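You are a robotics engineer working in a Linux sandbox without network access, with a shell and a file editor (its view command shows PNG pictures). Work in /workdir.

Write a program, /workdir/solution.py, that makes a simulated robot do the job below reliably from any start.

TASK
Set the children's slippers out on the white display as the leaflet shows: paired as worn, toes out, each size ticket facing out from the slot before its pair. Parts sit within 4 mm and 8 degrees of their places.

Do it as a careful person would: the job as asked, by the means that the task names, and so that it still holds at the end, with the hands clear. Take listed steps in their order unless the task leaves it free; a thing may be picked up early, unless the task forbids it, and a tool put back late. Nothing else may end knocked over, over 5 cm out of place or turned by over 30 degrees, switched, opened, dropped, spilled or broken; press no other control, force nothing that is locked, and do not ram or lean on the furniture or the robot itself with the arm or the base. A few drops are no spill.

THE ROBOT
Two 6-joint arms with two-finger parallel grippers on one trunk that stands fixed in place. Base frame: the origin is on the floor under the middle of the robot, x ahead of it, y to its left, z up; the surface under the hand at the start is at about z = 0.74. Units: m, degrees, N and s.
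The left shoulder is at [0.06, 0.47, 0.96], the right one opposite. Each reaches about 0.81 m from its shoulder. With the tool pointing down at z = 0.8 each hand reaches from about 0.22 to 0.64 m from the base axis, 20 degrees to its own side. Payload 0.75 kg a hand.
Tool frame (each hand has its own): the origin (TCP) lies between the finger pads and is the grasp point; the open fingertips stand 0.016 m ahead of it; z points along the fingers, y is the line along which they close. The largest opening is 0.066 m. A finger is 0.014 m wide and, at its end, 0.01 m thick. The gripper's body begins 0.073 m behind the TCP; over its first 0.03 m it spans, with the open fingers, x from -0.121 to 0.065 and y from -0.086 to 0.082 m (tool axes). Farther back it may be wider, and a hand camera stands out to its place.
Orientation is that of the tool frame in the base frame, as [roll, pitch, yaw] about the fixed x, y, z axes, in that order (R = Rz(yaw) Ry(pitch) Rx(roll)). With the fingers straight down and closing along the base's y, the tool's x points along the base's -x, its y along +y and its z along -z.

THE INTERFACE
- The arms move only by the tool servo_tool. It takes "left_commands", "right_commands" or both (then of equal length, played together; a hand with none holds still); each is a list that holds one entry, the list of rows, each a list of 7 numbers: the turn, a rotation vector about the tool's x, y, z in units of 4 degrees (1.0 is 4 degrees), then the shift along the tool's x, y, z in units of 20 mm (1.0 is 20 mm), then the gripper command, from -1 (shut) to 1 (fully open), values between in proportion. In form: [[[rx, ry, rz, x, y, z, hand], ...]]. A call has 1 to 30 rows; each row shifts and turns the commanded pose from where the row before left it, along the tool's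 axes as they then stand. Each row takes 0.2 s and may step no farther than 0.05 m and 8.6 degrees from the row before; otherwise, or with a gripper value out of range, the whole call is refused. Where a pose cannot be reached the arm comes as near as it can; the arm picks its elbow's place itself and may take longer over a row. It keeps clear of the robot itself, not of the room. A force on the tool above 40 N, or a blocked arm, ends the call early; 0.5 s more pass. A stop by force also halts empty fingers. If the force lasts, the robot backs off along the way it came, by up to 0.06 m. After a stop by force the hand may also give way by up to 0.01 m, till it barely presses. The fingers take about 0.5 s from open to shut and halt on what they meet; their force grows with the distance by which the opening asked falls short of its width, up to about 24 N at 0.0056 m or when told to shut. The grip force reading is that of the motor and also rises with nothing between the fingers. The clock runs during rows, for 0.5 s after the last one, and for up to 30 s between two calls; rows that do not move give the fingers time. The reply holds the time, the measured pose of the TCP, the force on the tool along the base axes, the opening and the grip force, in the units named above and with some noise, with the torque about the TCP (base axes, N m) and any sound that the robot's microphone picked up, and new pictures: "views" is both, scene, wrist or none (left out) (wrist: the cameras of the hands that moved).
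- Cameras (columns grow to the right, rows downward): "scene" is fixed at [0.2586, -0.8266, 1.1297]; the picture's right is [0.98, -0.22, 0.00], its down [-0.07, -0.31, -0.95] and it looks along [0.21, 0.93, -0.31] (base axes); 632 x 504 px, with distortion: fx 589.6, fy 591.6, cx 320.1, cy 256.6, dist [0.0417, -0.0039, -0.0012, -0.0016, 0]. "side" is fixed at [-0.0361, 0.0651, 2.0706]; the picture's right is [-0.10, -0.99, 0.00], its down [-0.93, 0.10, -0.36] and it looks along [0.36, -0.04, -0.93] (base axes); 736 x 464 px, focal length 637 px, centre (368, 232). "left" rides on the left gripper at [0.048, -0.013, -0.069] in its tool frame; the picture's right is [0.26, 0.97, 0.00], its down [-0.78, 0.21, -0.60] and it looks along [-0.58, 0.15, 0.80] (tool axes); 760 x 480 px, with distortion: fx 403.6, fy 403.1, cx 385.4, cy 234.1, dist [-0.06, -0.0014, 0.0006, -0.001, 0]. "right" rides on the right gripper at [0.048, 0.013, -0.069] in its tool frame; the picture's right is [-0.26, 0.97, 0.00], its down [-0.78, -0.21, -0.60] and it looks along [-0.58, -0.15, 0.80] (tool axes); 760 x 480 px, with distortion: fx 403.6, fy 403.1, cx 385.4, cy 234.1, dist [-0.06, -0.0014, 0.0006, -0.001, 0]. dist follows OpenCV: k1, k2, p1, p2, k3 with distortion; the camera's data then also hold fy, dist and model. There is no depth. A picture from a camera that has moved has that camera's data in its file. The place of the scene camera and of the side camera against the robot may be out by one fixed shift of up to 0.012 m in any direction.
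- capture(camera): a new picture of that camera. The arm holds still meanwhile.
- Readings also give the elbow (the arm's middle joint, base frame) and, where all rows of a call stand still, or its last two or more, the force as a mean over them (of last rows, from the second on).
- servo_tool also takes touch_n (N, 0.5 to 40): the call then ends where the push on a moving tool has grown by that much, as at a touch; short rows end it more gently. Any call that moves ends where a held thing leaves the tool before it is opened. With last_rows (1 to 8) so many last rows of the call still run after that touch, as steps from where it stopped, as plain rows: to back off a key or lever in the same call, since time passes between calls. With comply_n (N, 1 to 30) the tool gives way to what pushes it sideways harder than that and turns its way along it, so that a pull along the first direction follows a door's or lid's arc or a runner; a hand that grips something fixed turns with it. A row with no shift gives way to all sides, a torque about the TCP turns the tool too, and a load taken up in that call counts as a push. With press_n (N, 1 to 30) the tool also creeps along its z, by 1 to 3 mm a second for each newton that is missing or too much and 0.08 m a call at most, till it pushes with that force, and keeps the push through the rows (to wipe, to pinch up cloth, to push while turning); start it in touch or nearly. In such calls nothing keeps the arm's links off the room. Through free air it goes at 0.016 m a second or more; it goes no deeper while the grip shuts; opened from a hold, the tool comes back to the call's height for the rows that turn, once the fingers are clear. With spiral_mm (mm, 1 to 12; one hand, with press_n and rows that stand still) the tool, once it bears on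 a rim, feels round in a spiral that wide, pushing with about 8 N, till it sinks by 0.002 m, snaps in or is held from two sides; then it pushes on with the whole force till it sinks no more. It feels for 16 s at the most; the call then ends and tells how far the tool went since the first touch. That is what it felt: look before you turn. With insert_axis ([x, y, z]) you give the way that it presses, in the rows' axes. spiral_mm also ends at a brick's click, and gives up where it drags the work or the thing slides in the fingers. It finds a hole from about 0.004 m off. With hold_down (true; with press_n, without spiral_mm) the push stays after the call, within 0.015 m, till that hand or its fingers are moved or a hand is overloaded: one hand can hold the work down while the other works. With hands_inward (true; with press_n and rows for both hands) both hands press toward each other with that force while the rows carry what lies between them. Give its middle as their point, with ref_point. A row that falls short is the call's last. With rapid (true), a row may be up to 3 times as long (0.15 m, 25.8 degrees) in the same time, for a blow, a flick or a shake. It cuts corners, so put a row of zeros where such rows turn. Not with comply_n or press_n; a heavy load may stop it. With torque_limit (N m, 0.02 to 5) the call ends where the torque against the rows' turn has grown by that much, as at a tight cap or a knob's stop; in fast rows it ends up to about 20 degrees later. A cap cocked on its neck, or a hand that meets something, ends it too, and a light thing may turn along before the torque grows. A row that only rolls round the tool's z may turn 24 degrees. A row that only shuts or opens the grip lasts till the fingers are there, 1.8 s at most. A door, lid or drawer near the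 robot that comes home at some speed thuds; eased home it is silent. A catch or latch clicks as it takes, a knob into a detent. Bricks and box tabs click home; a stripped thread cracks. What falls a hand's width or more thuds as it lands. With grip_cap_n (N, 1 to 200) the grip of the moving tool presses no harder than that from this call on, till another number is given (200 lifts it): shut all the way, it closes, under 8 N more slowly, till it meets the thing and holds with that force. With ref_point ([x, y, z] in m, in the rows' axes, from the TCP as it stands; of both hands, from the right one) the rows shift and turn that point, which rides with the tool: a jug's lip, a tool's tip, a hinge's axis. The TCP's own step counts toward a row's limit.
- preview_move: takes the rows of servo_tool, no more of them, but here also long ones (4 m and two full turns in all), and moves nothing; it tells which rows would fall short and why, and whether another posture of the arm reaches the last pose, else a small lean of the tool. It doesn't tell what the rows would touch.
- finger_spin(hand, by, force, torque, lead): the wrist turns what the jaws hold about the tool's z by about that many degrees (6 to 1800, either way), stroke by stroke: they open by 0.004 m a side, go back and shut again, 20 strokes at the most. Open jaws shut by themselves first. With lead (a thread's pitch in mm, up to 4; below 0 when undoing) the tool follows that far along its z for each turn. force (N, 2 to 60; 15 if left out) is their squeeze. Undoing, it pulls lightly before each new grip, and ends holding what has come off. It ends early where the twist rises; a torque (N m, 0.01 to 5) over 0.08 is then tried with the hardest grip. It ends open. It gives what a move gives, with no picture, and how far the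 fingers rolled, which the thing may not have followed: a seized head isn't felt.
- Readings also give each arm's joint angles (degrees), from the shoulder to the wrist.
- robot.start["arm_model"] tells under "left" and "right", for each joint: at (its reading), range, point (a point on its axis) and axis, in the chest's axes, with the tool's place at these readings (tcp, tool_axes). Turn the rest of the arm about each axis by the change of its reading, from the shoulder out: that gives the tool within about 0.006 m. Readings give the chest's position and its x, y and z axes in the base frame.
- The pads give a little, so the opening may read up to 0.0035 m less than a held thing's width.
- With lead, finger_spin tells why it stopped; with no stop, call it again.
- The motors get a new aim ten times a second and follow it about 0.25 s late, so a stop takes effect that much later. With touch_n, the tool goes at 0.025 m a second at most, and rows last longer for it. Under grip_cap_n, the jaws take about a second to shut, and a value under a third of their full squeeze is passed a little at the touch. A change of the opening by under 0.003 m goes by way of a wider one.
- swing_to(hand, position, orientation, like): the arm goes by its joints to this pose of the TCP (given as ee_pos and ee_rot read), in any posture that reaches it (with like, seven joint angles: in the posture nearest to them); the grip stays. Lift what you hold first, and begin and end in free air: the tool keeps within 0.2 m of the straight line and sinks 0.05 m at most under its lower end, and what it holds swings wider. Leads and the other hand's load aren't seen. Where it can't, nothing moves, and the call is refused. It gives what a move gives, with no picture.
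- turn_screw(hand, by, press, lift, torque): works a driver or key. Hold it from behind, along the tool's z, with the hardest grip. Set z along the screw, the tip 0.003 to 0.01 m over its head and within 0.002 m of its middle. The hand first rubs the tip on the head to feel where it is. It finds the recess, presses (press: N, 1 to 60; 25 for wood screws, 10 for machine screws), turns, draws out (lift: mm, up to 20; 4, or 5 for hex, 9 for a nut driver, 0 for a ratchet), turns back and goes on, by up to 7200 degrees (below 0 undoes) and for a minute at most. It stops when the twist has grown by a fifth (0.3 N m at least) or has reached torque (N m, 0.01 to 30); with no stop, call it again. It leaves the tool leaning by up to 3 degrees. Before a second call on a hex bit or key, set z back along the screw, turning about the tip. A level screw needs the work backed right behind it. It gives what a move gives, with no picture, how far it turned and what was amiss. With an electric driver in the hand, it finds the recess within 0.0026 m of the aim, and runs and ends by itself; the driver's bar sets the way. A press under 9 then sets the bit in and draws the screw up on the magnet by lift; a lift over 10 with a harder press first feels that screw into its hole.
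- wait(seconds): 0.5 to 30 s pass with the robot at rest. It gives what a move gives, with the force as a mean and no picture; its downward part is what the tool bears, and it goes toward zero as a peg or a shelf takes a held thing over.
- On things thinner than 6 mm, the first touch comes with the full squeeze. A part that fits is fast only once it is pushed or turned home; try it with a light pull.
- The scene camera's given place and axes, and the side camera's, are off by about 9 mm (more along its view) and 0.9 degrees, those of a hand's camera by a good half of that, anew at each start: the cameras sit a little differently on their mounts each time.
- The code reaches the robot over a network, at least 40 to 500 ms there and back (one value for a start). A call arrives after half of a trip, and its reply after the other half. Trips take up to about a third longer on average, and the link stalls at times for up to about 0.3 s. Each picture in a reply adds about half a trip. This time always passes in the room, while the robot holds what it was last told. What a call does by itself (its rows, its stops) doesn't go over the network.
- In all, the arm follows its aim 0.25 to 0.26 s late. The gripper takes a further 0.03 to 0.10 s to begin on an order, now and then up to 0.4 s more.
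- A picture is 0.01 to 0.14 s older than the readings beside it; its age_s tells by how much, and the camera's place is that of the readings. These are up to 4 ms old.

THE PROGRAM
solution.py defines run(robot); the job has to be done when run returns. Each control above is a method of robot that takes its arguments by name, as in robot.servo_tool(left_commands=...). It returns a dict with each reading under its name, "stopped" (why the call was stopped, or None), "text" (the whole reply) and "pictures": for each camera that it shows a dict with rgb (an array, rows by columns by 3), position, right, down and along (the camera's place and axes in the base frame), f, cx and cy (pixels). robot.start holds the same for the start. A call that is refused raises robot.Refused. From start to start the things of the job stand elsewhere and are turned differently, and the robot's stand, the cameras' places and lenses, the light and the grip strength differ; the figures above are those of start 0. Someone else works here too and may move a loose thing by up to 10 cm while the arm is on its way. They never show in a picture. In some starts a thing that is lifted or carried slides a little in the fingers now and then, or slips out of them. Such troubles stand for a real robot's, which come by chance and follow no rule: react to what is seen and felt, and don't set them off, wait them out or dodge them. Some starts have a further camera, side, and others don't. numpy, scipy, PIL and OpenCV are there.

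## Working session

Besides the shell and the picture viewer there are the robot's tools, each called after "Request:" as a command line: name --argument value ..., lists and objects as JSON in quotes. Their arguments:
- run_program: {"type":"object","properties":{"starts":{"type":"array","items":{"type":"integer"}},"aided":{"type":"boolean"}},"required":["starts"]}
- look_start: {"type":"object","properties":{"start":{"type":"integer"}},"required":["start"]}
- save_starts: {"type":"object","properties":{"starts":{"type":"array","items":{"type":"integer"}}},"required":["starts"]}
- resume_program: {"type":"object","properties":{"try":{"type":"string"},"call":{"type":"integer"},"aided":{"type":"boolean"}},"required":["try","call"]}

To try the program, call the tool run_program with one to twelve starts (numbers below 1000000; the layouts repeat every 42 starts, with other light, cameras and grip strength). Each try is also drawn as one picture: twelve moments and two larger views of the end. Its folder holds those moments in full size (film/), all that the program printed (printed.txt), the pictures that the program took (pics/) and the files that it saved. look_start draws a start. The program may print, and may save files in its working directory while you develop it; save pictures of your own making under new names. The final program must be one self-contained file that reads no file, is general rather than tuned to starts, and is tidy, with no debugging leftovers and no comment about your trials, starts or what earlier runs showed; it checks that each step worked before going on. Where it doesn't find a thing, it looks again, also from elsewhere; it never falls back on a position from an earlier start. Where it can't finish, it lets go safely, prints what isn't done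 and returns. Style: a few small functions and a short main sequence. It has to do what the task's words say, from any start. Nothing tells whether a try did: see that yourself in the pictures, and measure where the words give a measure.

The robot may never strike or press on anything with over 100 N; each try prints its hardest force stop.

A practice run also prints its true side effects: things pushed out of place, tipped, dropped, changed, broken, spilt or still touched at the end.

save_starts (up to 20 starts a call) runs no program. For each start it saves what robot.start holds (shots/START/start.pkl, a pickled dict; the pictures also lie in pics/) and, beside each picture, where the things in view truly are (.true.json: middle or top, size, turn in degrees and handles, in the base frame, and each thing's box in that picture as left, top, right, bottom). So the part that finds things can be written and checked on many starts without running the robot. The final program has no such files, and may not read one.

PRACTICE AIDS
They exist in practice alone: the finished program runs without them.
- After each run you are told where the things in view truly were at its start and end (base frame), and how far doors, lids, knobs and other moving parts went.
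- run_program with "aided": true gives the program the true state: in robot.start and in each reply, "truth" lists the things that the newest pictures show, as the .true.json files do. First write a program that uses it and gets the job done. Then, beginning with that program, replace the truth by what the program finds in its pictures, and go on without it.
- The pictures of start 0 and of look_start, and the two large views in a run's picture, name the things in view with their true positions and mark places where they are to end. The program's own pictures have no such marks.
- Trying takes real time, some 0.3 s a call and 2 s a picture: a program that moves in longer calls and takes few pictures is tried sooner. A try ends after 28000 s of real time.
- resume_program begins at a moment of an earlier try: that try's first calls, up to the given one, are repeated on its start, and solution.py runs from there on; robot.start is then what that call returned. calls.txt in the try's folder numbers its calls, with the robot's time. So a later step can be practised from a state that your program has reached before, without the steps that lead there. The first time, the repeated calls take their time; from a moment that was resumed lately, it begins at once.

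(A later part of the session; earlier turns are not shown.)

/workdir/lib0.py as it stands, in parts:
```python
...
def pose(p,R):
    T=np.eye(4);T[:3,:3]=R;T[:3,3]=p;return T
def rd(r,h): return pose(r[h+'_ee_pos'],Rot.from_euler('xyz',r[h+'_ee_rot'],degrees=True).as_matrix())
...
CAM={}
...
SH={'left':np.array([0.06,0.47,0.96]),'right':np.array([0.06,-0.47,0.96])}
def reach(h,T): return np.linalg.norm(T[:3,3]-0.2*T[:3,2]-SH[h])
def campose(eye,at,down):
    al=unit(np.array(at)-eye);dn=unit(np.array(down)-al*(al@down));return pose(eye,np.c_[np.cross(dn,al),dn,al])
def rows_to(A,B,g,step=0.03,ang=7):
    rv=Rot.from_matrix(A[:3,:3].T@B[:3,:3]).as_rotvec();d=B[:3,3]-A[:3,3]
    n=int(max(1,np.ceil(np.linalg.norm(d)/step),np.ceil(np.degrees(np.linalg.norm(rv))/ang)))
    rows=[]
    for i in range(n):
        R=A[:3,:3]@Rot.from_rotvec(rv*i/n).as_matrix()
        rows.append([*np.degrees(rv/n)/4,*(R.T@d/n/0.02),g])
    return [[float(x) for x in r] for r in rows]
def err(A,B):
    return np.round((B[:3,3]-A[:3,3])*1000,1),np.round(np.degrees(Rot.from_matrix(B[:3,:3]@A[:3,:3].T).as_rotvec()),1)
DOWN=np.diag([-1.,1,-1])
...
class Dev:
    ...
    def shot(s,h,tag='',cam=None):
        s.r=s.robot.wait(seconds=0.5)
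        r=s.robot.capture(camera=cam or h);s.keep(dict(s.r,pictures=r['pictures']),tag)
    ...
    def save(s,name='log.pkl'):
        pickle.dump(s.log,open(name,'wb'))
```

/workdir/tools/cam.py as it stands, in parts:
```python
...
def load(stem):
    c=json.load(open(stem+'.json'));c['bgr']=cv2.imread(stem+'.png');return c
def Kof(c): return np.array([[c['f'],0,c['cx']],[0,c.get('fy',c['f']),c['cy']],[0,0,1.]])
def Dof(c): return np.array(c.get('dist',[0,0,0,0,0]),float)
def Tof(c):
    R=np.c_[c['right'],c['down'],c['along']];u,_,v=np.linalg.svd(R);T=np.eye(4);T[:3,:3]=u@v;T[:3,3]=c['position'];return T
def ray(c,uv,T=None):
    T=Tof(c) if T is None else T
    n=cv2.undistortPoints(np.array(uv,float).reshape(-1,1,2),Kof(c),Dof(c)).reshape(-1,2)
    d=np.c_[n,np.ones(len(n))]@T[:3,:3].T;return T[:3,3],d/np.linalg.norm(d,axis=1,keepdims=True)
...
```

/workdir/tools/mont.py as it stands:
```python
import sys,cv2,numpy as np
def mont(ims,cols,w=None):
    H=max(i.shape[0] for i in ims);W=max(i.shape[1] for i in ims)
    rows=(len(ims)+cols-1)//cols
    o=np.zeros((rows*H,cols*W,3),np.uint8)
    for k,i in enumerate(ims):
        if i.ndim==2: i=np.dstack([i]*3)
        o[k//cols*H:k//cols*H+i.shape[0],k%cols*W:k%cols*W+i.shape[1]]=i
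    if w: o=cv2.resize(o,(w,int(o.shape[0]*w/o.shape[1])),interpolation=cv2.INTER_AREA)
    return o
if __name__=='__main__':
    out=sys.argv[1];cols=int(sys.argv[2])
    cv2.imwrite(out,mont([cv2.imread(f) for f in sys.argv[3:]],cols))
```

Request:
run_program --starts '[0]'

```text
start 0: the program ran to its end; ended at 60 s after 39 calls; force stops 0; side effects: none; picture: runs/006_start0/film.png
truly, at the start (base frame, m): small right-foot pink mule middle [0.387, 0.242, 0.765], turned -95.0 degrees; small left-foot pink mule middle [0.388, -0.049, 0.765], turned 96.0 degrees; pink size ticket middle [0.597, -0.337, 0.767], turned -90.0 degrees; small right-foot purple rabbit slipper middle [0.388, -0.242, 0.768], turned 85.0 degrees; small left-foot purple rabbit slipper middle [0.387, 0.049, 0.768], turned -86.0 degrees; purple size ticket middle [0.525, -0.338, 0.767], turned -90.0 degrees; small right-foot black cat slipper middle [0.388, -0.146, 0.769], turned -93.0 degrees; small left-foot black cat slipper middle [0.387, 0.339, 0.77], turned 94.0 degrees; black size ticket middle [0.633, -0.337, 0.767], turned -90.0 degrees; small right-foot grey bear slipper middle [0.387, 0.146, 0.773], turned 88.0 degrees; small left-foot grey bear slipper middle [0.388, -0.339, 0.773], turned -88.0 degrees; grey size ticket middle [0.561, -0.338, 0.767], turned -90.0 degrees; long carton tray middle [0.387, 0.0, 0.753], turned -90.0 degrees; ticket holder middle [0.579, -0.338, 0.75], turned -90.0 degrees
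truly, at the end (base frame, m): small right-foot pink mule middle [0.387, 0.242, 0.765], turned -95.0 degrees; small left-foot pink mule middle [0.388, -0.049, 0.765], turned 96.0 degrees; pink size ticket middle [0.597, -0.337, 0.767], turned -90.0 degrees; small right-foot purple rabbit slipper middle [0.388, -0.242, 0.768], turned 85.0 degrees; small left-foot purple rabbit slipper middle [0.387, 0.049, 0.768], turned -86.0 degrees; purple size ticket middle [0.525, -0.338, 0.767], turned -90.0 degrees; small right-foot black cat slipper middle [0.388, -0.146, 0.769], turned -93.0 degrees; small left-foot black cat slipper middle [0.387, 0.339, 0.77], turned 94.0 degrees; black size ticket middle [0.633, -0.337, 0.767], turned -90.0 degrees; small right-foot grey bear slipper middle [0.387, 0.146, 0.773], turned 88.0 degrees; small left-foot grey bear slipper middle [0.388, -0.339, 0.773], turned -88.0 degrees; grey size ticket middle [0.561, -0.338, 0.767], turned -90.0 degrees; yellow scent wick middle [0.41, -0.55, 0.762], turned 90.0 degrees; purple scent wick middle [0.495, -0.55, 0.762], turned 90.0 degrees; slipper leaflet middle [0.834, 0.046, 0.873], turned -93.0 degrees; long carton tray middle [0.387, 0.0, 0.753], turned -90.0 degrees
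truly, parts that move: pink gift box right inner wall turns from 90 (shut) to 0 (open) degrees: 0 at the start, 0 to 0 on the way, 0 at the end; pink gift box right wall top turns from 90 (shut) to 0 (open) degrees: 0 at the start, 0 to 0 on the way, 0 at the end
far leaf 0.6070811011040195
far leaf 0.6235121099102606
far leaf 0.6320066809499524
far leaf 0.6312177669689008
far leaf 0.61105553239928
far sl 0.6154961995979255
far leaf 0.6101317501570905
far leaf 0.6084883510474964
```

```bash
cd /workdir; ls . runs/006_start0 runs/006_start0/pics/*.png; cd runs/006_start0/pics; python3 /workdir/tools/mont.py /workdir/v/a.png 3 $(ls *right.png | tail -n +2) $(ls *left.png | tail -n +2)
```

```text
runs/006_start0/pics/000_left.png
runs/006_start0/pics/000_right.png
runs/006_start0/pics/000_scene.png
runs/006_start0/pics/000_side.png
runs/006_start0/pics/006_right.png
runs/006_start0/pics/011_right.png
runs/006_start0/pics/015_right.png
runs/006_start0/pics/019_right.png
runs/006_start0/pics/022_right.png
runs/006_start0/pics/026_right.png
runs/006_start0/pics/030_right.png
runs/006_start0/pics/033_right.png
runs/006_start0/pics/037_right.png
runs/006_start0/pics/040_right.png
runs/006_start0/pics/047_left.png

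.:
lib0.py
pics
runs
shots
solution.py
start0
tools
v

runs/006_start0:
calls.txt
film
film.png
log.pkl
pics
printed.txt
solution.py
```

View /workdir/v/a.png

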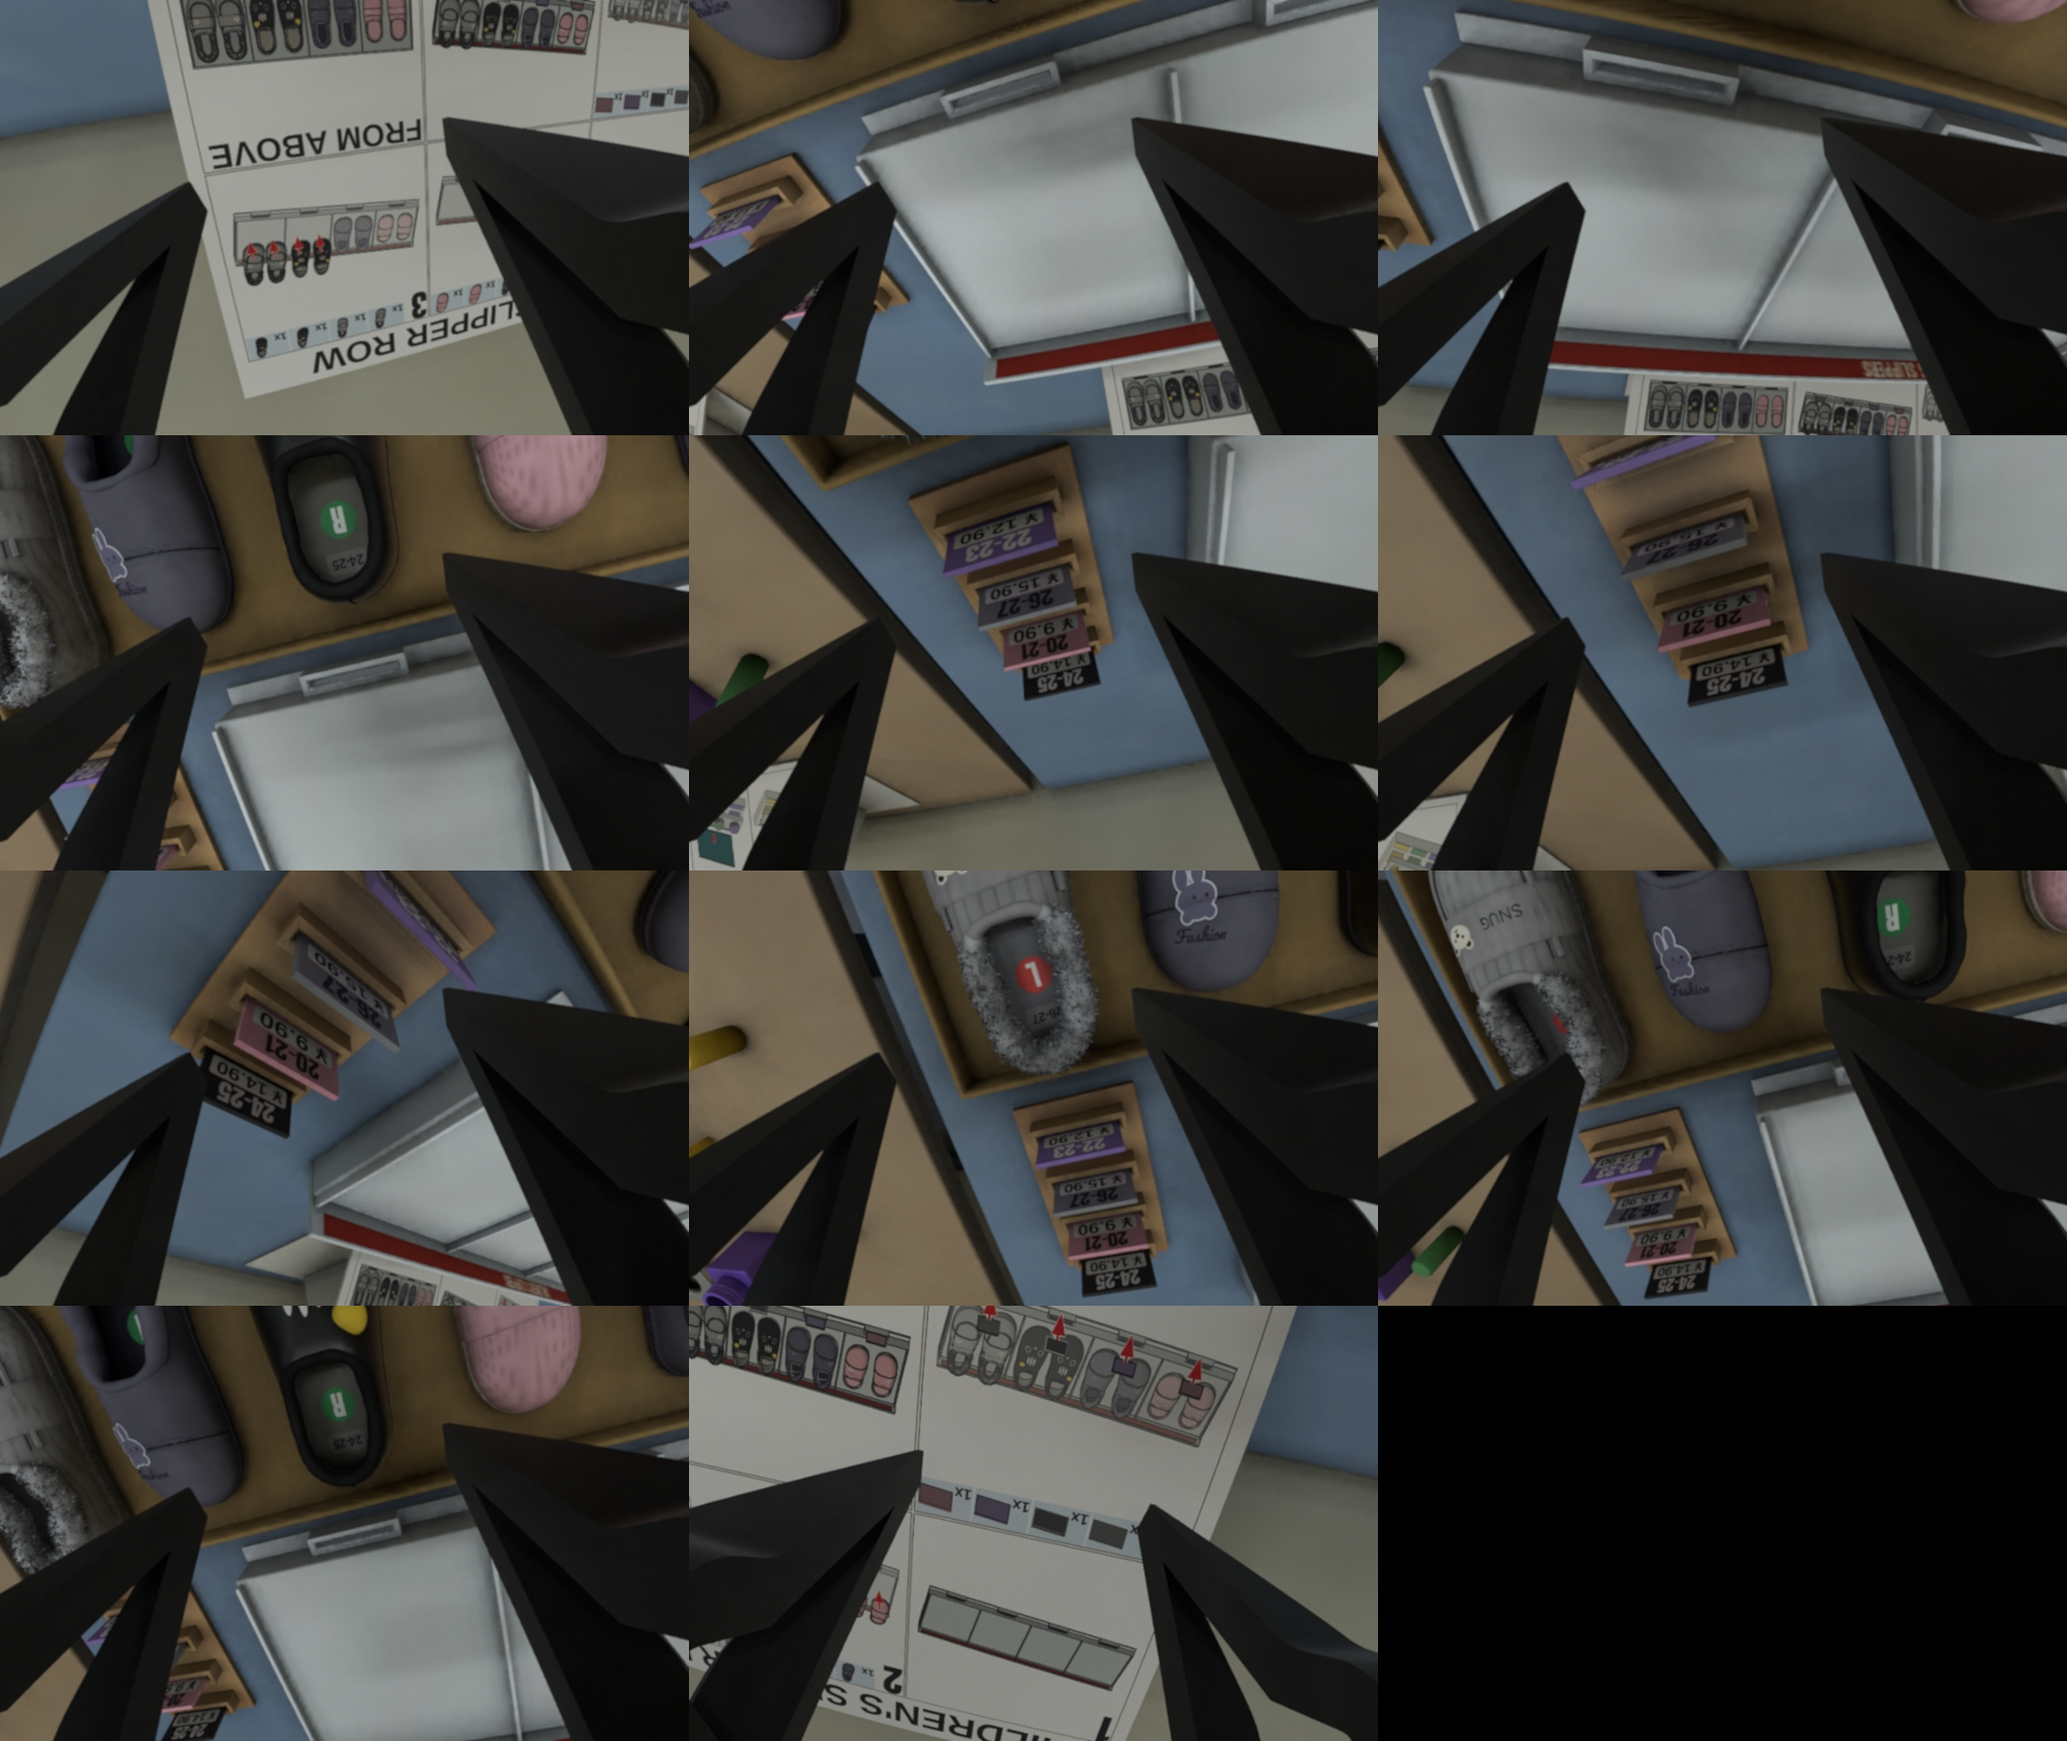

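```bash
cd /workdir
cat >> lib0.py <<'E'
def Rz(a): c,s=np.cos(a),np.sin(a);return np.array([[c,-s,0],[s,c,0],[0,0,1.]])
def Ry(a): c,s=np.cos(a),np.sin(a);return np.array([[c,0,s],[0,1,0],[-s,0,c]])
SG={'left':np.array([-1,1,1,-1,1,-1.]),'right':np.ones(6)}
LO=np.radians([-175,-104,12,-175,-105,-175]);HI=np.radians([175,70,178,175,126,175])
def qread(r,h): return np.radians(np.delete(r[h+'_joint angles'],2))*SG[h]
def fk(h,q):
    A=Rz(q[0]);R=A@Ry(q[1]+q[2])@Rz(q[3])@Ry(q[4])@Rz(q[5])
    return pose(SH[h]+A@(Ry(q[1])@[0.06,0,0.3]+Ry(q[1]+q[2])@[0,0,0.3])+0.2*R[:,2],R)
L1=np.hypot(.06,.3);OFF=np.arctan2(.06,.3)
def ik(h,T):
    w=T[:3,3]-0.2*T[:3,2]-SH[h];d=np.linalg.norm(w)
    c=(d*d-L1*L1-.09)/(2*L1*.3)
    if abs(c)>1: return None
    e=np.arccos(c);q0=np.arctan2(w[1],w[0]);a=np.arctan2(np.hypot(w[0],w[1]),w[2])-np.arctan2(.3*np.sin(e),L1+.3*np.cos(e))
    M=(Rz(q0)@Ry(a+e)).T@T[:3,:3]
    q=np.array([q0,a-OFF,e+OFF,np.arctan2(M[1,2],M[0,2]),np.arccos(np.clip(M[2,2],-1,1)),np.arctan2(M[2,1],-M[2,0])])
    return q if (q>LO).all() and (q<HI).all() else None
BODY=np.array([[x,y,z] for x in(-.121,.065) for y in(-.086,.086) for z in (-.073,-.12)]+[[0,y,.016] for y in (-.043,.043)])
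def low(T): return (BODY@T[:3,:3].T+T[:3,3])[:,2].min()
def jpath(h,A,B):
    qa,qb=ik(h,A),ik(h,B);n=int(np.abs(qb-qa).max()/np.radians(3.5))+1
    return [fk(h,qa+(qb-qa)*i/n) for i in range(1,n+1)]
def jgo(s,h,T,tag=''):
    P=[s.cmd[h]]+jpath(h,s.cmd[h],T);rows=sum((rows_to(a,b,s.g[h],.045,8) for a,b in zip(P,P[1:])),[])
    for i in range(0,len(rows),30):
        s.r=s.robot.servo_tool(**{h+'_commands':[rows[i:i+30]]})
        if s.r['stopped']: print('STOP',tag,s.r['stopped']);raise SystemExit
    s.cmd[h]=T.copy();e=err(T,rd(s.r,h))
    if np.abs(e[0]).max()>15 or np.abs(e[1]).max()>3: print('off',tag,e)
Dev.jgo=jgo
def sample_views(h,n,seed,ylim,xlim=(0.33,0.66),dist=(0.17,0.36),maxang=62,zmin=0.85):
    rng=np.random.default_rng(seed);out=[]
    while len(out)<n:
        at=np.array([rng.uniform(*xlim),rng.uniform(*ylim),0.77]);az=rng.uniform(0,2*np.pi);th=np.radians(maxang)*np.sqrt(rng.uniform())
        v=np.array([np.sin(th)*np.cos(az),np.sin(th)*np.sin(az),np.cos(th)])
        b=rng.uniform(0,2*np.pi);C=campose(at+v*rng.uniform(*dist),at,np.array([np.cos(b),np.sin(b),0]))
        C[:3,:3]=C[:3,:3]@Rot.from_euler('x',-10,degrees=True).as_matrix()
        T=C@np.linalg.inv(CAM[h]);q=ik(h,T)
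        if q is None or reach(h,T)>0.595 or low(T)<zmin or q[4]<0.35 or q[4]>2.1 or abs(q[3])>1.3 or abs(q[5])>2.8 or q[2]>2.4: continue
        if (BODY@T[:3,:3].T+T[:3,3])[:,0].max()>0.74: continue
        out.append((T,q))
    return out
def tour(d,h,views,tag,zmin=0.84):
    while views:
        q0=ik(h,d.cmd[h]);views.sort(key=lambda v:np.abs(v[1]-q0).sum())
        k=next((k for k,v in enumerate(views) if min(low(P) for P in jpath(h,d.cmd[h],v[0]))>zmin),None)
        if k is None: print('dropped',len(views));break
        T,q=views.pop(k);d.jgo(h,T,tag);d.shot(h,tag)
PARK={'left':pose([0.30,0.52,1.05],DOWN),'right':pose([0.30,-0.52,1.05],DOWN)}
E
python3 - <<'E'
exec(open('lib0.py').read())
L=pickle.load(open('runs/006_start0/log.pkl','rb'))
for r in L[::5]:
    for h in SH: print(h,err(fk(h,qread(r,h)),rd(r,h)),np.round(np.degrees(ik(h,rd(r,h))-qread(r,h)),1))
t=time.time();v=sample_views('left',60,0,(-.05,.4));print(time.time()-t)
E
cat lib0.py > solution.py; cat >> solution.py <<'E'
def run(robot):
    d=Dev(robot)
    for h in SH: d.jgo(h,PARK[h])
    d.shot('left','fix','side');d.shot('left','fix','scene')
    for h,yl in (('left',(-.05,.4)),('right',(-.4,.08))):
        tour(d,h,sample_views(h,45,1,yl)+sample_views(h,30,2,yl,(0.36,0.41),(0.15,0.25),70),'tour')
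        T=d.cmd[h].copy();T[2,3]=max(T[2,3],1.0)
        if ik(h,T) is not None: d.jgo(h,T)
        d.jgo(h,PARK[h])
    d.save()
E
```

```text
left (array([-0.2,  0.5,  0.7]), array([-0. ,  0. ,  0.1])) [ 0.  -0.1  0.  -0.   0.1 -0.1]
right (array([ 0.1, -0.2, -0.2]), array([-0.1,  0. ,  0. ])) [-0.  0. -0. -0.  0. -0.]
left (array([-0.2, -0. ,  0.7]), array([-0. , -0.2,  0.1])) [-0.  -0.2  0.   0.  -0.  -0.1]
right (array([-0.6, -0.4, -0.3]), array([-0.1,  0.1, -0.1])) [ 0.  -0.1  0.1 -0.1  0.   0.1]
left (array([-0.2,  0.1,  0.1]), array([ 0.,  0., -0.])) [-0. -0.  0.  0.  0.  0.]
right (array([-0.3,  0.1,  0.3]), array([ 0.1, -0. , -0. ])) [ 0.  -0.1  0.2  0.  -0.1  0. ]
left (array([-0.4,  0.1,  0.3]), array([ 0. , -0.1, -0. ])) [-0.  -0.1  0.1  0.  -0.  -0. ]
right (array([-0.5,  0.1,  0.5]), array([ 0.1, -0. , -0. ])) [ 0.  -0.1  0.2  0.1 -0.1  0. ]
left (array([-0. ,  0. ,  0.6]), array([-0.1, -0.2,  0.1])) [ 0.  -0.2  0.  -0.  -0.1 -0. ]
right (array([-0.4, -0.1,  0.8]), array([ 0., -0., -0.])) [ 0.  -0.1  0.1  0.   0.   0. ]
left (array([-0.3,  0.4,  0.8]), array([-0. , -0.1,  0. ])) [ 0.  -0.2  0.2  0.1 -0.1 -0.1]
right (array([-0.2,  0.1,  0.5]), array([ 0. , -0.2, -0.1])) [ 0.  -0.2  0.  -0.  -0.1  0.1]
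0.07664060592651367
```

Request:
run_program --starts '[0]' --aided true

```text
start 0: the program ran to its end; ended at 797 s after 468 calls; force stops 0; side effects: none; picture: runs/007_start0/film.png
truly, at the start (base frame, m): small right-foot pink mule middle [0.387, 0.242, 0.765], turned -95.0 degrees; small left-foot pink mule middle [0.388, -0.049, 0.765], turned 96.0 degrees; pink size ticket middle [0.597, -0.337, 0.767], turned -90.0 degrees; small right-foot purple rabbit slipper middle [0.388, -0.242, 0.768], turned 85.0 degrees; small left-foot purple rabbit slipper middle [0.387, 0.049, 0.768], turned -86.0 degrees; purple size ticket middle [0.525, -0.338, 0.767], turned -90.0 degrees; small right-foot black cat slipper middle [0.388, -0.146, 0.769], turned -93.0 degrees; small left-foot black cat slipper middle [0.387, 0.339, 0.77], turned 94.0 degrees; black size ticket middle [0.633, -0.337, 0.767], turned -90.0 degrees; small right-foot grey bear slipper middle [0.387, 0.146, 0.773], turned 88.0 degrees; small left-foot grey bear slipper middle [0.388, -0.339, 0.773], turned -88.0 degrees; grey size ticket middle [0.561, -0.338, 0.767], turned -90.0 degrees; long carton tray middle [0.387, 0.0, 0.753], turned -90.0 degrees; ticket holder middle [0.579, -0.338, 0.75], turned -90.0 degrees
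truly, at the end (base frame, m): small right-foot pink mule middle [0.387, 0.242, 0.765], turned -95.0 degrees; small left-foot pink mule middle [0.388, -0.049, 0.765], turned 96.0 degrees; pink size ticket middle [0.597, -0.337, 0.767], turned -90.0 degrees; small right-foot purple rabbit slipper middle [0.388, -0.242, 0.768], turned 85.0 degrees; small left-foot purple rabbit slipper middle [0.387, 0.049, 0.768], turned -86.0 degrees; purple size ticket middle [0.525, -0.338, 0.767], turned -90.0 degrees; small right-foot black cat slipper middle [0.388, -0.146, 0.769], turned -93.0 degrees; small left-foot black cat slipper middle [0.387, 0.339, 0.77], turned 94.0 degrees; black size ticket middle [0.633, -0.337, 0.767], turned -90.0 degrees; small right-foot grey bear slipper middle [0.387, 0.146, 0.773], turned 88.0 degrees; small left-foot grey bear slipper middle [0.388, -0.339, 0.773], turned -88.0 degrees; grey size ticket middle [0.561, -0.338, 0.767], turned -90.0 degrees; red-dot baby slipper middle [0.36, 0.475, 0.756], turned -87.0 degrees; yellow scent wick middle [0.41, -0.55, 0.762], turned 90.0 degrees; green scent jar middle [0.4, -0.64, 0.77], turned -91.0 degrees; pink gift box right inner wall middle [0.403, 0.559, 0.741], turned to 0.0 degrees (shut 90.0, open 0.0)
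truly, parts that move: pink gift box right inner wall turns from 90 (shut) to 0 (open) degrees: 0 at the start, 0 to 0 on the way, 0 at the end; pink gift box right front ear turns from 90 (shut) to 0 (open) degrees: -0 at the start, -0 to -0 on the way, -0 at the end; pink gift box right wall top turns from 90 (shut) to 0 (open) degrees: 0 at the start, 0 to 0 on the way, 0 at the end; pink gift box right outer wall turns from 90 (shut) to 0 (open) degrees: 0 at the start, 0 to 0 on the way, 0 at the end; pink gift box right back ear turns from 90 (shut) to 0 (open) degrees: 0 at the start, 0 to 0 on the way, 0 at the end
off tour (array([  0.8,   0.8, -15.3]), array([ 0.1,  1.8, -0.3]))
off tour (array([ -5.7,   0. , -19.8]), array([ 1.2,  2.4, -0.2]))
off tour (array([  2.1,  -0.5, -16.1]), array([-0.9,  1. ,  0.3]))
off tour (array([ -2. ,  -1.5, -16.9]), array([-1.3,  1. , -0.4]))
off tour (array([ -2. ,   0.9, -15.2]), array([0.6, 1.5, 0.2]))
```

```bash
cd /workdir; cat > tools/sfm.py <<'E'
import sys,pickle,numpy as np,cv2,time
sys.path.insert(0,'/workdir/tools');sys.path.insert(0,'/workdir')
from cam import *
from scipy.spatial.transform import Rotation as Rot
import scipy.sparse as sp
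from scipy.sparse.linalg import spsolve
def views(run,cams=('left','right')):
    L=pickle.load(open(f'/workdir/runs/{run}/log.pkl','rb'));V=[]
    for r in L:
        for c,p in r['pictures'].items():
            if c in cams: V.append(dict(p,cam=c,r={k:v for k,v in r.items() if k!='pictures'},T0=Tof(p)))
    return V
def fingermask(V,c):
    g=np.array([cv2.cvtColor(v['rgb'],cv2.COLOR_RGB2GRAY) for v in V if v['cam']==c])
    m=(np.percentile(g,85,axis=0)<55).astype(np.uint8)
    return cv2.dilate(m,np.ones((13,13)))==0
def norm(v,uv): return cv2.undistortPoints(np.array(uv,float).reshape(-1,1,2),Kof(v),Dof(v)).reshape(-1,2)
def tracks(V,nn=14):
    sift=cv2.SIFT_create(1500,contrastThreshold=0.015);M={c:fingermask(V,c) for c in set(v['cam'] for v in V)}
    for v in V:
        g=cv2.cvtColor(v['rgb'],cv2.COLOR_RGB2GRAY);g=(255*(g/255.)**0.7).astype(np.uint8)
        k,d=sift.detectAndCompute(g,M[v['cam']].astype(np.uint8)*255);v['uv']=np.array([p.pt for p in k])-0.25;d=np.sqrt(d/d.sum(1,keepdims=True));v['d']=d;v['n']=norm(v,v['uv'])
        T=v['T0'];v['at']=T[:3,3]+T[:3,2]*min(.4,(T[2,3]-.77)/max(.2,-T[2,2]))
    pairs=set()
    for i,v in enumerate(V):
        c=[np.linalg.norm(v['at']-w['at'])+np.linalg.norm(v['T0'][:3,3]-w['T0'][:3,3]) for w in V]
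        pairs|={(min(i,j),max(i,j)) for j in np.argsort(c)[1:nn+1]}
    E=[]
    for i,j in pairs:
        a,b=V[i],V[j];S=a['d']@b['d'].T;k=S.argmax(1);s=np.partition(S,-2,axis=1)
        ok=(np.sqrt(2-2*s[:,-1].clip(0,1))<0.8*np.sqrt(2-2*s[:,-2].clip(0,1)))&(S.argmax(0)[k]==np.arange(len(k)))
        ia=np.nonzero(ok)[0];ib=k[ia]
        if len(ia)<12: continue
        pa,da=ray(a,a['uv'][ia],a['T0']);pb,db=ray(b,b['uv'][ib],b['T0']);n=np.cross(da,db);dist=np.abs(n@(pb-pa))/(np.linalg.norm(n,axis=1)+1e-9)
        ia,ib=ia[dist<0.05],ib[dist<0.05]
        if len(ia)<12: continue
        e,m=cv2.findEssentialMat(a['n'][ia],b['n'][ib],np.eye(3),cv2.RANSAC,0.999,1.2/403)
        if m is None or m.sum()<12: continue
        m=m.ravel()>0;E.append((m.sum(),i,j,ia[m],ib[m]))
    par={};mem={}
    def find(x):
        while par.setdefault(x,x)!=x: x=par[x]
        return x
    for _,i,j,ia,ib in sorted(E,key=lambda e:-e[0]):
        for a,b in zip(ia,ib):
            x,y=find((i,a)),find((j,b))
            if x==y: continue
            mx,my=mem.get(x,{x[0]:x[1]}),mem.get(y,{y[0]:y[1]})
            if set(mx)&set(my): continue
            par[y]=x;mem[x]={**mx,**my};mem.pop(y,None)
    return [m for m in mem.values() if len(m)>=3]
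def skew(v):
    S=np.zeros(v.shape[:-1]+(3,3));S[...,0,1]=-v[...,2];S[...,0,2]=v[...,1];S[...,1,0]=v[...,2];S[...,1,2]=-v[...,0];S[...,2,0]=-v[...,1];S[...,2,1]=v[...,0];return S
def triang(Ts,ci,pi,n,w=None):
    d=np.einsum('nij,nj->ni',Ts[ci,:3,:3],np.c_[n,np.ones(len(n))]);d/=np.linalg.norm(d,axis=1,keepdims=True)
    M=np.eye(3)-d[:,:,None]*d[:,None,:]
    if w is not None: M=M*w[:,None,None]
    A=np.zeros((pi.max()+1,3,3));b=np.zeros((pi.max()+1,3));np.add.at(A,pi,M);np.add.at(b,pi,np.einsum('nij,nj->ni',M,Ts[ci,:3,3]))
    return np.linalg.solve(A+1e-9*np.eye(3),b[...,None])[...,0]
def ba(Ts,T0,X,ci,pi,n,scales,sp_=0.01,sr=0.06):
    nc=len(Ts);npt=len(X)
    for sc in scales:
        R=Ts[ci,:3,:3];D=X[pi]-Ts[ci,:3,3];Q=np.einsum('nji,nj->ni',R,D);z=np.maximum(Q[:,2],.02)
        r=(Q[:,:2]/z[:,None]-n)*403;e=np.linalg.norm(r,axis=1);w=1/(1+(e/sc)**2)/max(sc,.5)*(Q[:,2]>.03);w=np.sqrt(w)/np.sqrt(max(sc,.5))
        P=np.zeros((len(n),2,3));P[:,0,0]=P[:,1,1]=403/z;P[:,:,2]=-403*Q[:,:2]/z[:,None]**2
        Jx=P@R.transpose(0,2,1)*w[:,None,None];Jc=np.concatenate([-Jx,Jx@skew(D)],2);r=r*w[:,None]
        rows=np.arange(2*len(n)).reshape(-1,2,1)
        A=sp.csr_matrix((Jc.ravel(),(np.broadcast_to(rows,Jc.shape).ravel(),np.broadcast_to(ci[:,None,None]*6+np.arange(6),Jc.shape).ravel())),(2*len(n),6*nc))
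        B=sp.csr_matrix((Jx.ravel(),(np.broadcast_to(rows,Jx.shape).ravel(),np.broadcast_to(pi[:,None,None]*3+np.arange(3),Jx.shape).ravel())),(2*len(n),3*npt))
        H=np.zeros((npt,3,3));np.add.at(H,pi,Jx.transpose(0,2,1)@Jx);Hi=sp.bsr_matrix((np.linalg.inv(H+np.eye(3)*100),np.arange(npt),np.arange(npt+1))).tocsr()
        pr=np.c_[Ts[:,:3,3]-T0[:,:3,3],Rot.from_matrix(Ts[:,:3,:3]@T0[:,:3,:3].transpose(0,2,1)).as_rotvec()].ravel();pw=np.tile([sp_**-2]*3+[sr**-2]*3,nc)
        W=A.T@B;gb=B.T@r.ravel();S=(A.T@A-W@Hi@W.T).toarray()+np.diag(pw)
        dc=-np.linalg.solve(S,A.T@r.ravel()+pw*pr-W@(Hi@gb));dx=-Hi@(gb+W.T@dc);dc=dc.reshape(-1,6)
        Ts[:,:3,3]+=dc[:,:3];Ts[:,:3,:3]=Rot.from_rotvec(dc[:,3:]).as_matrix()@Ts[:,:3,:3];X+=dx.reshape(-1,3)
    return e
def solve(V):
    tr=tracks(V)
    ci=np.array([i for t in tr for i in t]);pi=np.array([k for k,t in enumerate(tr) for i in t]);n=np.array([V[i]['n'][a] for t in tr for i,a in t.items()])
    T0=np.array([v['T0'] for v in V]);Ts=T0.copy()
    for sc in ([30,30,20,20,10,10],[10,5,5,3,3,2],[3,2,2,1,1,1,1,.7,.7,.7]):
        X=triang(Ts,ci,pi,n);e=ba(Ts,T0,X,ci,pi,n,sc);print(len(tr),len(n),np.median(e),(e<1.5).mean())
    for i,v in enumerate(V):
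        v['T']=Ts[i];v['nin']=int((e[ci==i]<1.5).sum());v['nall']=int((ci==i).sum());del v['d']
    good=np.bincount(pi,e<1)>=4
    return X[good]
if __name__=='__main__':
    V=views(sys.argv[1]);X=solve(V);pickle.dump((V,X),open(f'/workdir/sfm_{sys.argv[1][:3]}.pkl','wb'))
    print([(v['nin'],v['nall']) for v in V])
E
time python3 tools/sfm.py 007_start0
```

```text
5139 33526 0.6010535112300815 0.8121457972916543
5139 33526 0.40611468478663726 0.8663425401181173
5139 33526 0.3251885410622911 0.8731134045218636
[(367, 405), (388, 432), (216, 244), (178, 206), (301, 336), (167, 190), (285, 313), (251, 288), (184, 213), (145, 168), (353, 399), (94, 119), (78, 100), (85, 119), (201, 248), (250, 284), (205, 233), (310, 358), (255, 305), (188, 229), (319, 362), (238, 268), (194, 211), (184, 207), (87, 113), (229, 264), (257, 307), (138, 172), (118, 136), (31, 40), (99, 122), (262, 296), (281, 314), (122, 141), (274, 307), (291, 318), (183, 206), (129, 146), (87, 119), (104, 124), (53, 65), (11, 19), (32, 35), (60, 72), (89, 99), (16, 19), (244, 300), (132, 162), (133, 160), (333, 376), (202, 219), (161, 181), (242, 277), (240, 270), (145, 170), (208, 244), (115, 134), (271, 315), (328, 381), (265, 323), (237, 275), (152, 177), (132, 156), (174, 225), (168, 185), (169, 187), (2, 2), (51, 69), (141, 167), (260, 286), (245, 279), (87, 112), (206, 240), (174, 200), (277, 312), (255, 297), (179, 194), (287, 308), (316, 347), (377, 419), (192, 224), (185, 199), (261, 285), (280, 305), (135, 155), (102, 120), (78, 97), (84, 97), (82, 112), (54, 72), (103, 123), (204, 249), (281, 316), (223, 258), (232, 266), (26, 33), (289, 346), (204, 223), (296, 326), (292, 322), (228, 274), (137, 154), (136, 167), (158, 185), (164, 182), (221, 250), (136, 167), (268, 312), (304, 338), (105, 132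), (307, 346), (150, 182), (346, 394), (237, 274), (508, 537), (311, 333), (345, 361), (153, 164), (197, 236), (325, 347), (233, 264), (146, 168), (163, 183), (92, 114), (159, 188), (216, 249), (73, 94), (106, 120), (185, 227), (184, 212), (231, 264), (169, 185), (155, 170), (135, 145), (51, 67), (105, 130), (176, 196), (94, 117), (322, 364), (289, 342), (174, 208), (168, 199), (196, 217), (217, 261), (311, 329), (273, 291), (30, 36), (60, 83), (102, 122), (164, 188), (225, 243), (432, 467)]
real	1m48.331s
user	2m41.716s
sys	0m6.575s
```

```bash
cd /workdir; cat > tools/kin.py <<'E'
import sys,pickle;sys.path.insert(0,'/workdir/tools');sys.path.insert(0,'/workdir')
from lib0 import *
from cam import *
from scipy.optimize import least_squares
def chain(h,q):
    A=Rz(q[0]);B=A@Ry(q[1]+q[2]);C=B@Rz(q[3]);D=C@Ry(q[4]);e=SH[h]+A@Ry(q[1])@[.06,0,.3];w=e+.3*B[:,2]
    return np.array([SH[h],SH[h],e,w,w,w]),np.array([A[:,2],A[:,1],A[:,1],B[:,2],C[:,1],D[:,2]]),D@Rz(q[5])
def torque(h,q):
    P,Ax,R=chain(h,q)
    ms=[(0.8,(P[1]+P[2])*.5,1),(0.75,(P[2]+P[3])*.5,2),(0.8,P[3]+0.09*R[:,2]-0.01*R[:,0],5)]
    return np.array([sum(Ax[j]@np.cross(c-P[j],[0,0,-9.81*m]) for m,c,k in ms if k>=j) for j in range(6)])
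def exp(x): return pose(x[:3],Rot.from_rotvec(x[3:6]).as_matrix())
def dlog(A,B): return np.r_[B[:3,3]-A[:3,3],Rot.from_matrix(B[:3,:3]@A[:3,:3].T).as_rotvec()]
if __name__=='__main__':
    V,X=pickle.load(open(sys.argv[1],'rb'));V=[v for v in V if v['nin']>60]
    for v in V:
        h=v['cam'];v['q']=ik(h,rd(v['r'],h));v['tau']=torque(h,v['q']);v['dq']=ik(h,v['r']['cmd'][h])-v['q']
    e=np.array([dlog(v['T0'],v['T']) for v in V]);print('raw rms mm',e[:,:3].std(0)*1e3,'deg',np.degrees(e[:,3:].std(0)),np.degrees(np.linalg.norm(e[:,3:],axis=1)).mean())
    def model(x,v,use):
        h=v['cam'];p=x[7:].reshape(2,-1)[int(h=='right')]
        q=v['q']+p[6:12]+use[0]*p[12:18]*v['tau']+use[1]*p[18:24]*np.tanh(v['tau']/0.05)+use[2]*p[24:30]*np.tanh(v['dq']/0.003)
        T=v['T'].copy();T[:3,3]=(T[:3,3]-[.5,0,.8])*(1+x[6])+[.5,0,.8]
        return fk(h,q)@CAM[h]@exp(p[:6]),exp(x[:6])@T,q
    np.set_printoptions(precision=2,suppress=True,linewidth=170)
    for use in ((0,0,0),(1,0,0),(1,1,0),(1,1,1)):
        f=lambda x:np.r_[np.concatenate([dlog(*model(x,v,use)[:2])*[1e3,1e3,1e3,200,200,200] for v in V]),x*20]
        s=least_squares(f,np.zeros(67),loss='soft_l1');x=s.x;e=s.fun[:-67].reshape(-1,6)
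        print(use,'rms mm',e[:,:3].std(0),'deg',np.degrees(e[:,3:].std(0)/200),'gauge',x[:3]*1e3,np.degrees(x[3:6]),x[6]*100)
        for p in x[7:].reshape(2,-1): print('  mount',p[:3]*1e3,np.degrees(p[3:6]),'\n  off',np.degrees(p[6:12]),'comp',np.degrees(p[12:18]),'\n  lash',np.degrees(p[18:24]),'dir',np.degrees(p[24:30]))
    out=[]
    for v in V:
        h=v['cam'];A,B,q=model(x,v,use);p=x[7:].reshape(2,-1)[int(h=='right')];qq=ik(h,B@np.linalg.inv(CAM[h]@exp(p[:6])))
        if qq is not None: out.append((h,v['q'],v['tau'],v['dq'],qq-v['q']))
    im=np.full((4*200,6*250,3),255,np.uint8)
    for h,q,t,dq,e in out:
        for j in range(6):
            for k,xx in enumerate((t[j]/[1,6,4,.7,.8,.1][j],dq[j]/0.03)):
                cv2.circle(im,(int(j*250+125+xx*110),int((2*(h=='right')+k)*200+100-np.degrees(e[j])*20)),2,(0,0,200) if k else (200,0,0),-1)
    for k in range(4): cv2.line(im,(0,k*200+100),(1500,k*200+100),(0,0,0))
    for j in range(6): cv2.line(im,(j*250+125,0),(j*250+125,800),(0,0,0))
    cv2.imwrite('/workdir/v/a.png',im)
E
time python3 tools/kin.py sfm_007.pkl
```

```text
raw rms mm [6.41769892 6.18893164 4.67974454] deg [1.12186451 1.33142953 1.74526993] 2.4937532411666776
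(0, 0, 0) rms mm [0.27 0.23 0.35] deg [0.1  0.09 0.05] gauge [-12.87  16.47   4.24] [0.71 0.63 0.34] 0.35465005444637016
  mount [ 0.62 -6.03 -9.09] [-0.77  0.27 -0.47] 
  off [ 0.79 -0.14  0.42 -0.63  1.94 -0.54] comp [ 0.  0. -0. -0. -0. -0.] 
  lash [-0. -0.  0.  0. -0.  0.] dir [-0.  0.  0.  0.  0. -0.]
  mount [ 8.82 -1.7   2.9 ] [-0.76 -0.51  1.08] 
  off [ 0.86  0.17 -0.4  -0.8  -0.16  1.24] comp [0. 0. 0. 0. 0. 0.] 
  lash [0. 0. 0. 0. 0. 0.] dir [0. 0. 0. 0. 0. 0.]
(1, 0, 0) rms mm [0.27 0.23 0.34] deg [0.08 0.08 0.04] gauge [-12.61  16.24   4.36] [0.7  0.61 0.32] 0.3585988247946517
  mount [ 0.63 -5.95 -9.2 ] [-0.79  0.28 -0.47] 
  off [ 0.77 -0.12  0.42 -0.64  1.92 -0.54] comp [ 0.   -0.   -0.   -0.38 -0.19 -0.12] 
  lash [-0.  0.  0.  0.  0.  0.] dir [ 0.  0.  0. -0.  0.  0.]
  mount [ 8.82 -1.7   2.85] [-0.75 -0.51  1.09] 
  off [ 0.84  0.06 -0.44 -0.81 -0.14  1.25] comp [0.   0.01 0.02 0.24 0.02 0.62] 
  lash [0. 0. 0. 0. 0. 0.] dir [0. 0. 0. 0. 0. 0.]
(1, 1, 0) rms mm [0.27 0.23 0.34] deg [0.08 0.08 0.04] gauge [-12.61  16.23   4.36] [0.7  0.61 0.32] 0.3587835388233373
  mount [ 0.63 -5.95 -9.21] [-0.79  0.28 -0.47] 
  off [ 0.77 -0.06  0.21 -0.64  1.92 -0.54] comp [-0.   -0.   -0.   -0.31 -0.16  0.08] 
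  lash [ 0.   -0.06  0.21 -0.02 -0.01 -0.01] dir [-0. -0. -0. -0. -0.  0.]
  mount [ 8.82 -1.7   2.85] [-0.75 -0.52  1.09] 
  off [ 0.84  0.03 -0.22 -0.81 -0.14  1.25] comp [-0.    0.01  0.02  0.18 -0.02  0.03] 
  lash [ 0.    0.03 -0.22  0.02  0.01  0.04] dir [0. 0. 0. 0. 0. 0.]
(1, 1, 1) rms mm [0.27 0.22 0.34] deg [0.07 0.07 0.04] gauge [-12.53  16.11   4.4 ] [0.69 0.61 0.32] 0.36677989093030644
  mount [ 0.63 -5.94 -9.22] [-0.79  0.28 -0.47] 
  off [ 0.77 -0.05  0.21 -0.62  1.92 -0.55] comp [ 0.   -0.   -0.   -0.27 -0.15  0.09] 
  lash [-0.   -0.05  0.21 -0.02 -0.01 -0.02] dir [-0.01  0.    0.01 -0.04  0.   -0.  ]
  mount [ 8.82 -1.69  2.81] [-0.75 -0.51  1.08] 
  off [ 0.84  0.02 -0.22 -0.78 -0.13  1.24] comp [ 0.    0.01  0.02  0.14 -0.    0.07] 
  lash [-0.    0.02 -0.22  0.01  0.01  0.05] dir [0.   0.01 0.01 0.07 0.01 0.02]
real	3m40.264s
user	3m43.282s
sys	0m0.377s
```

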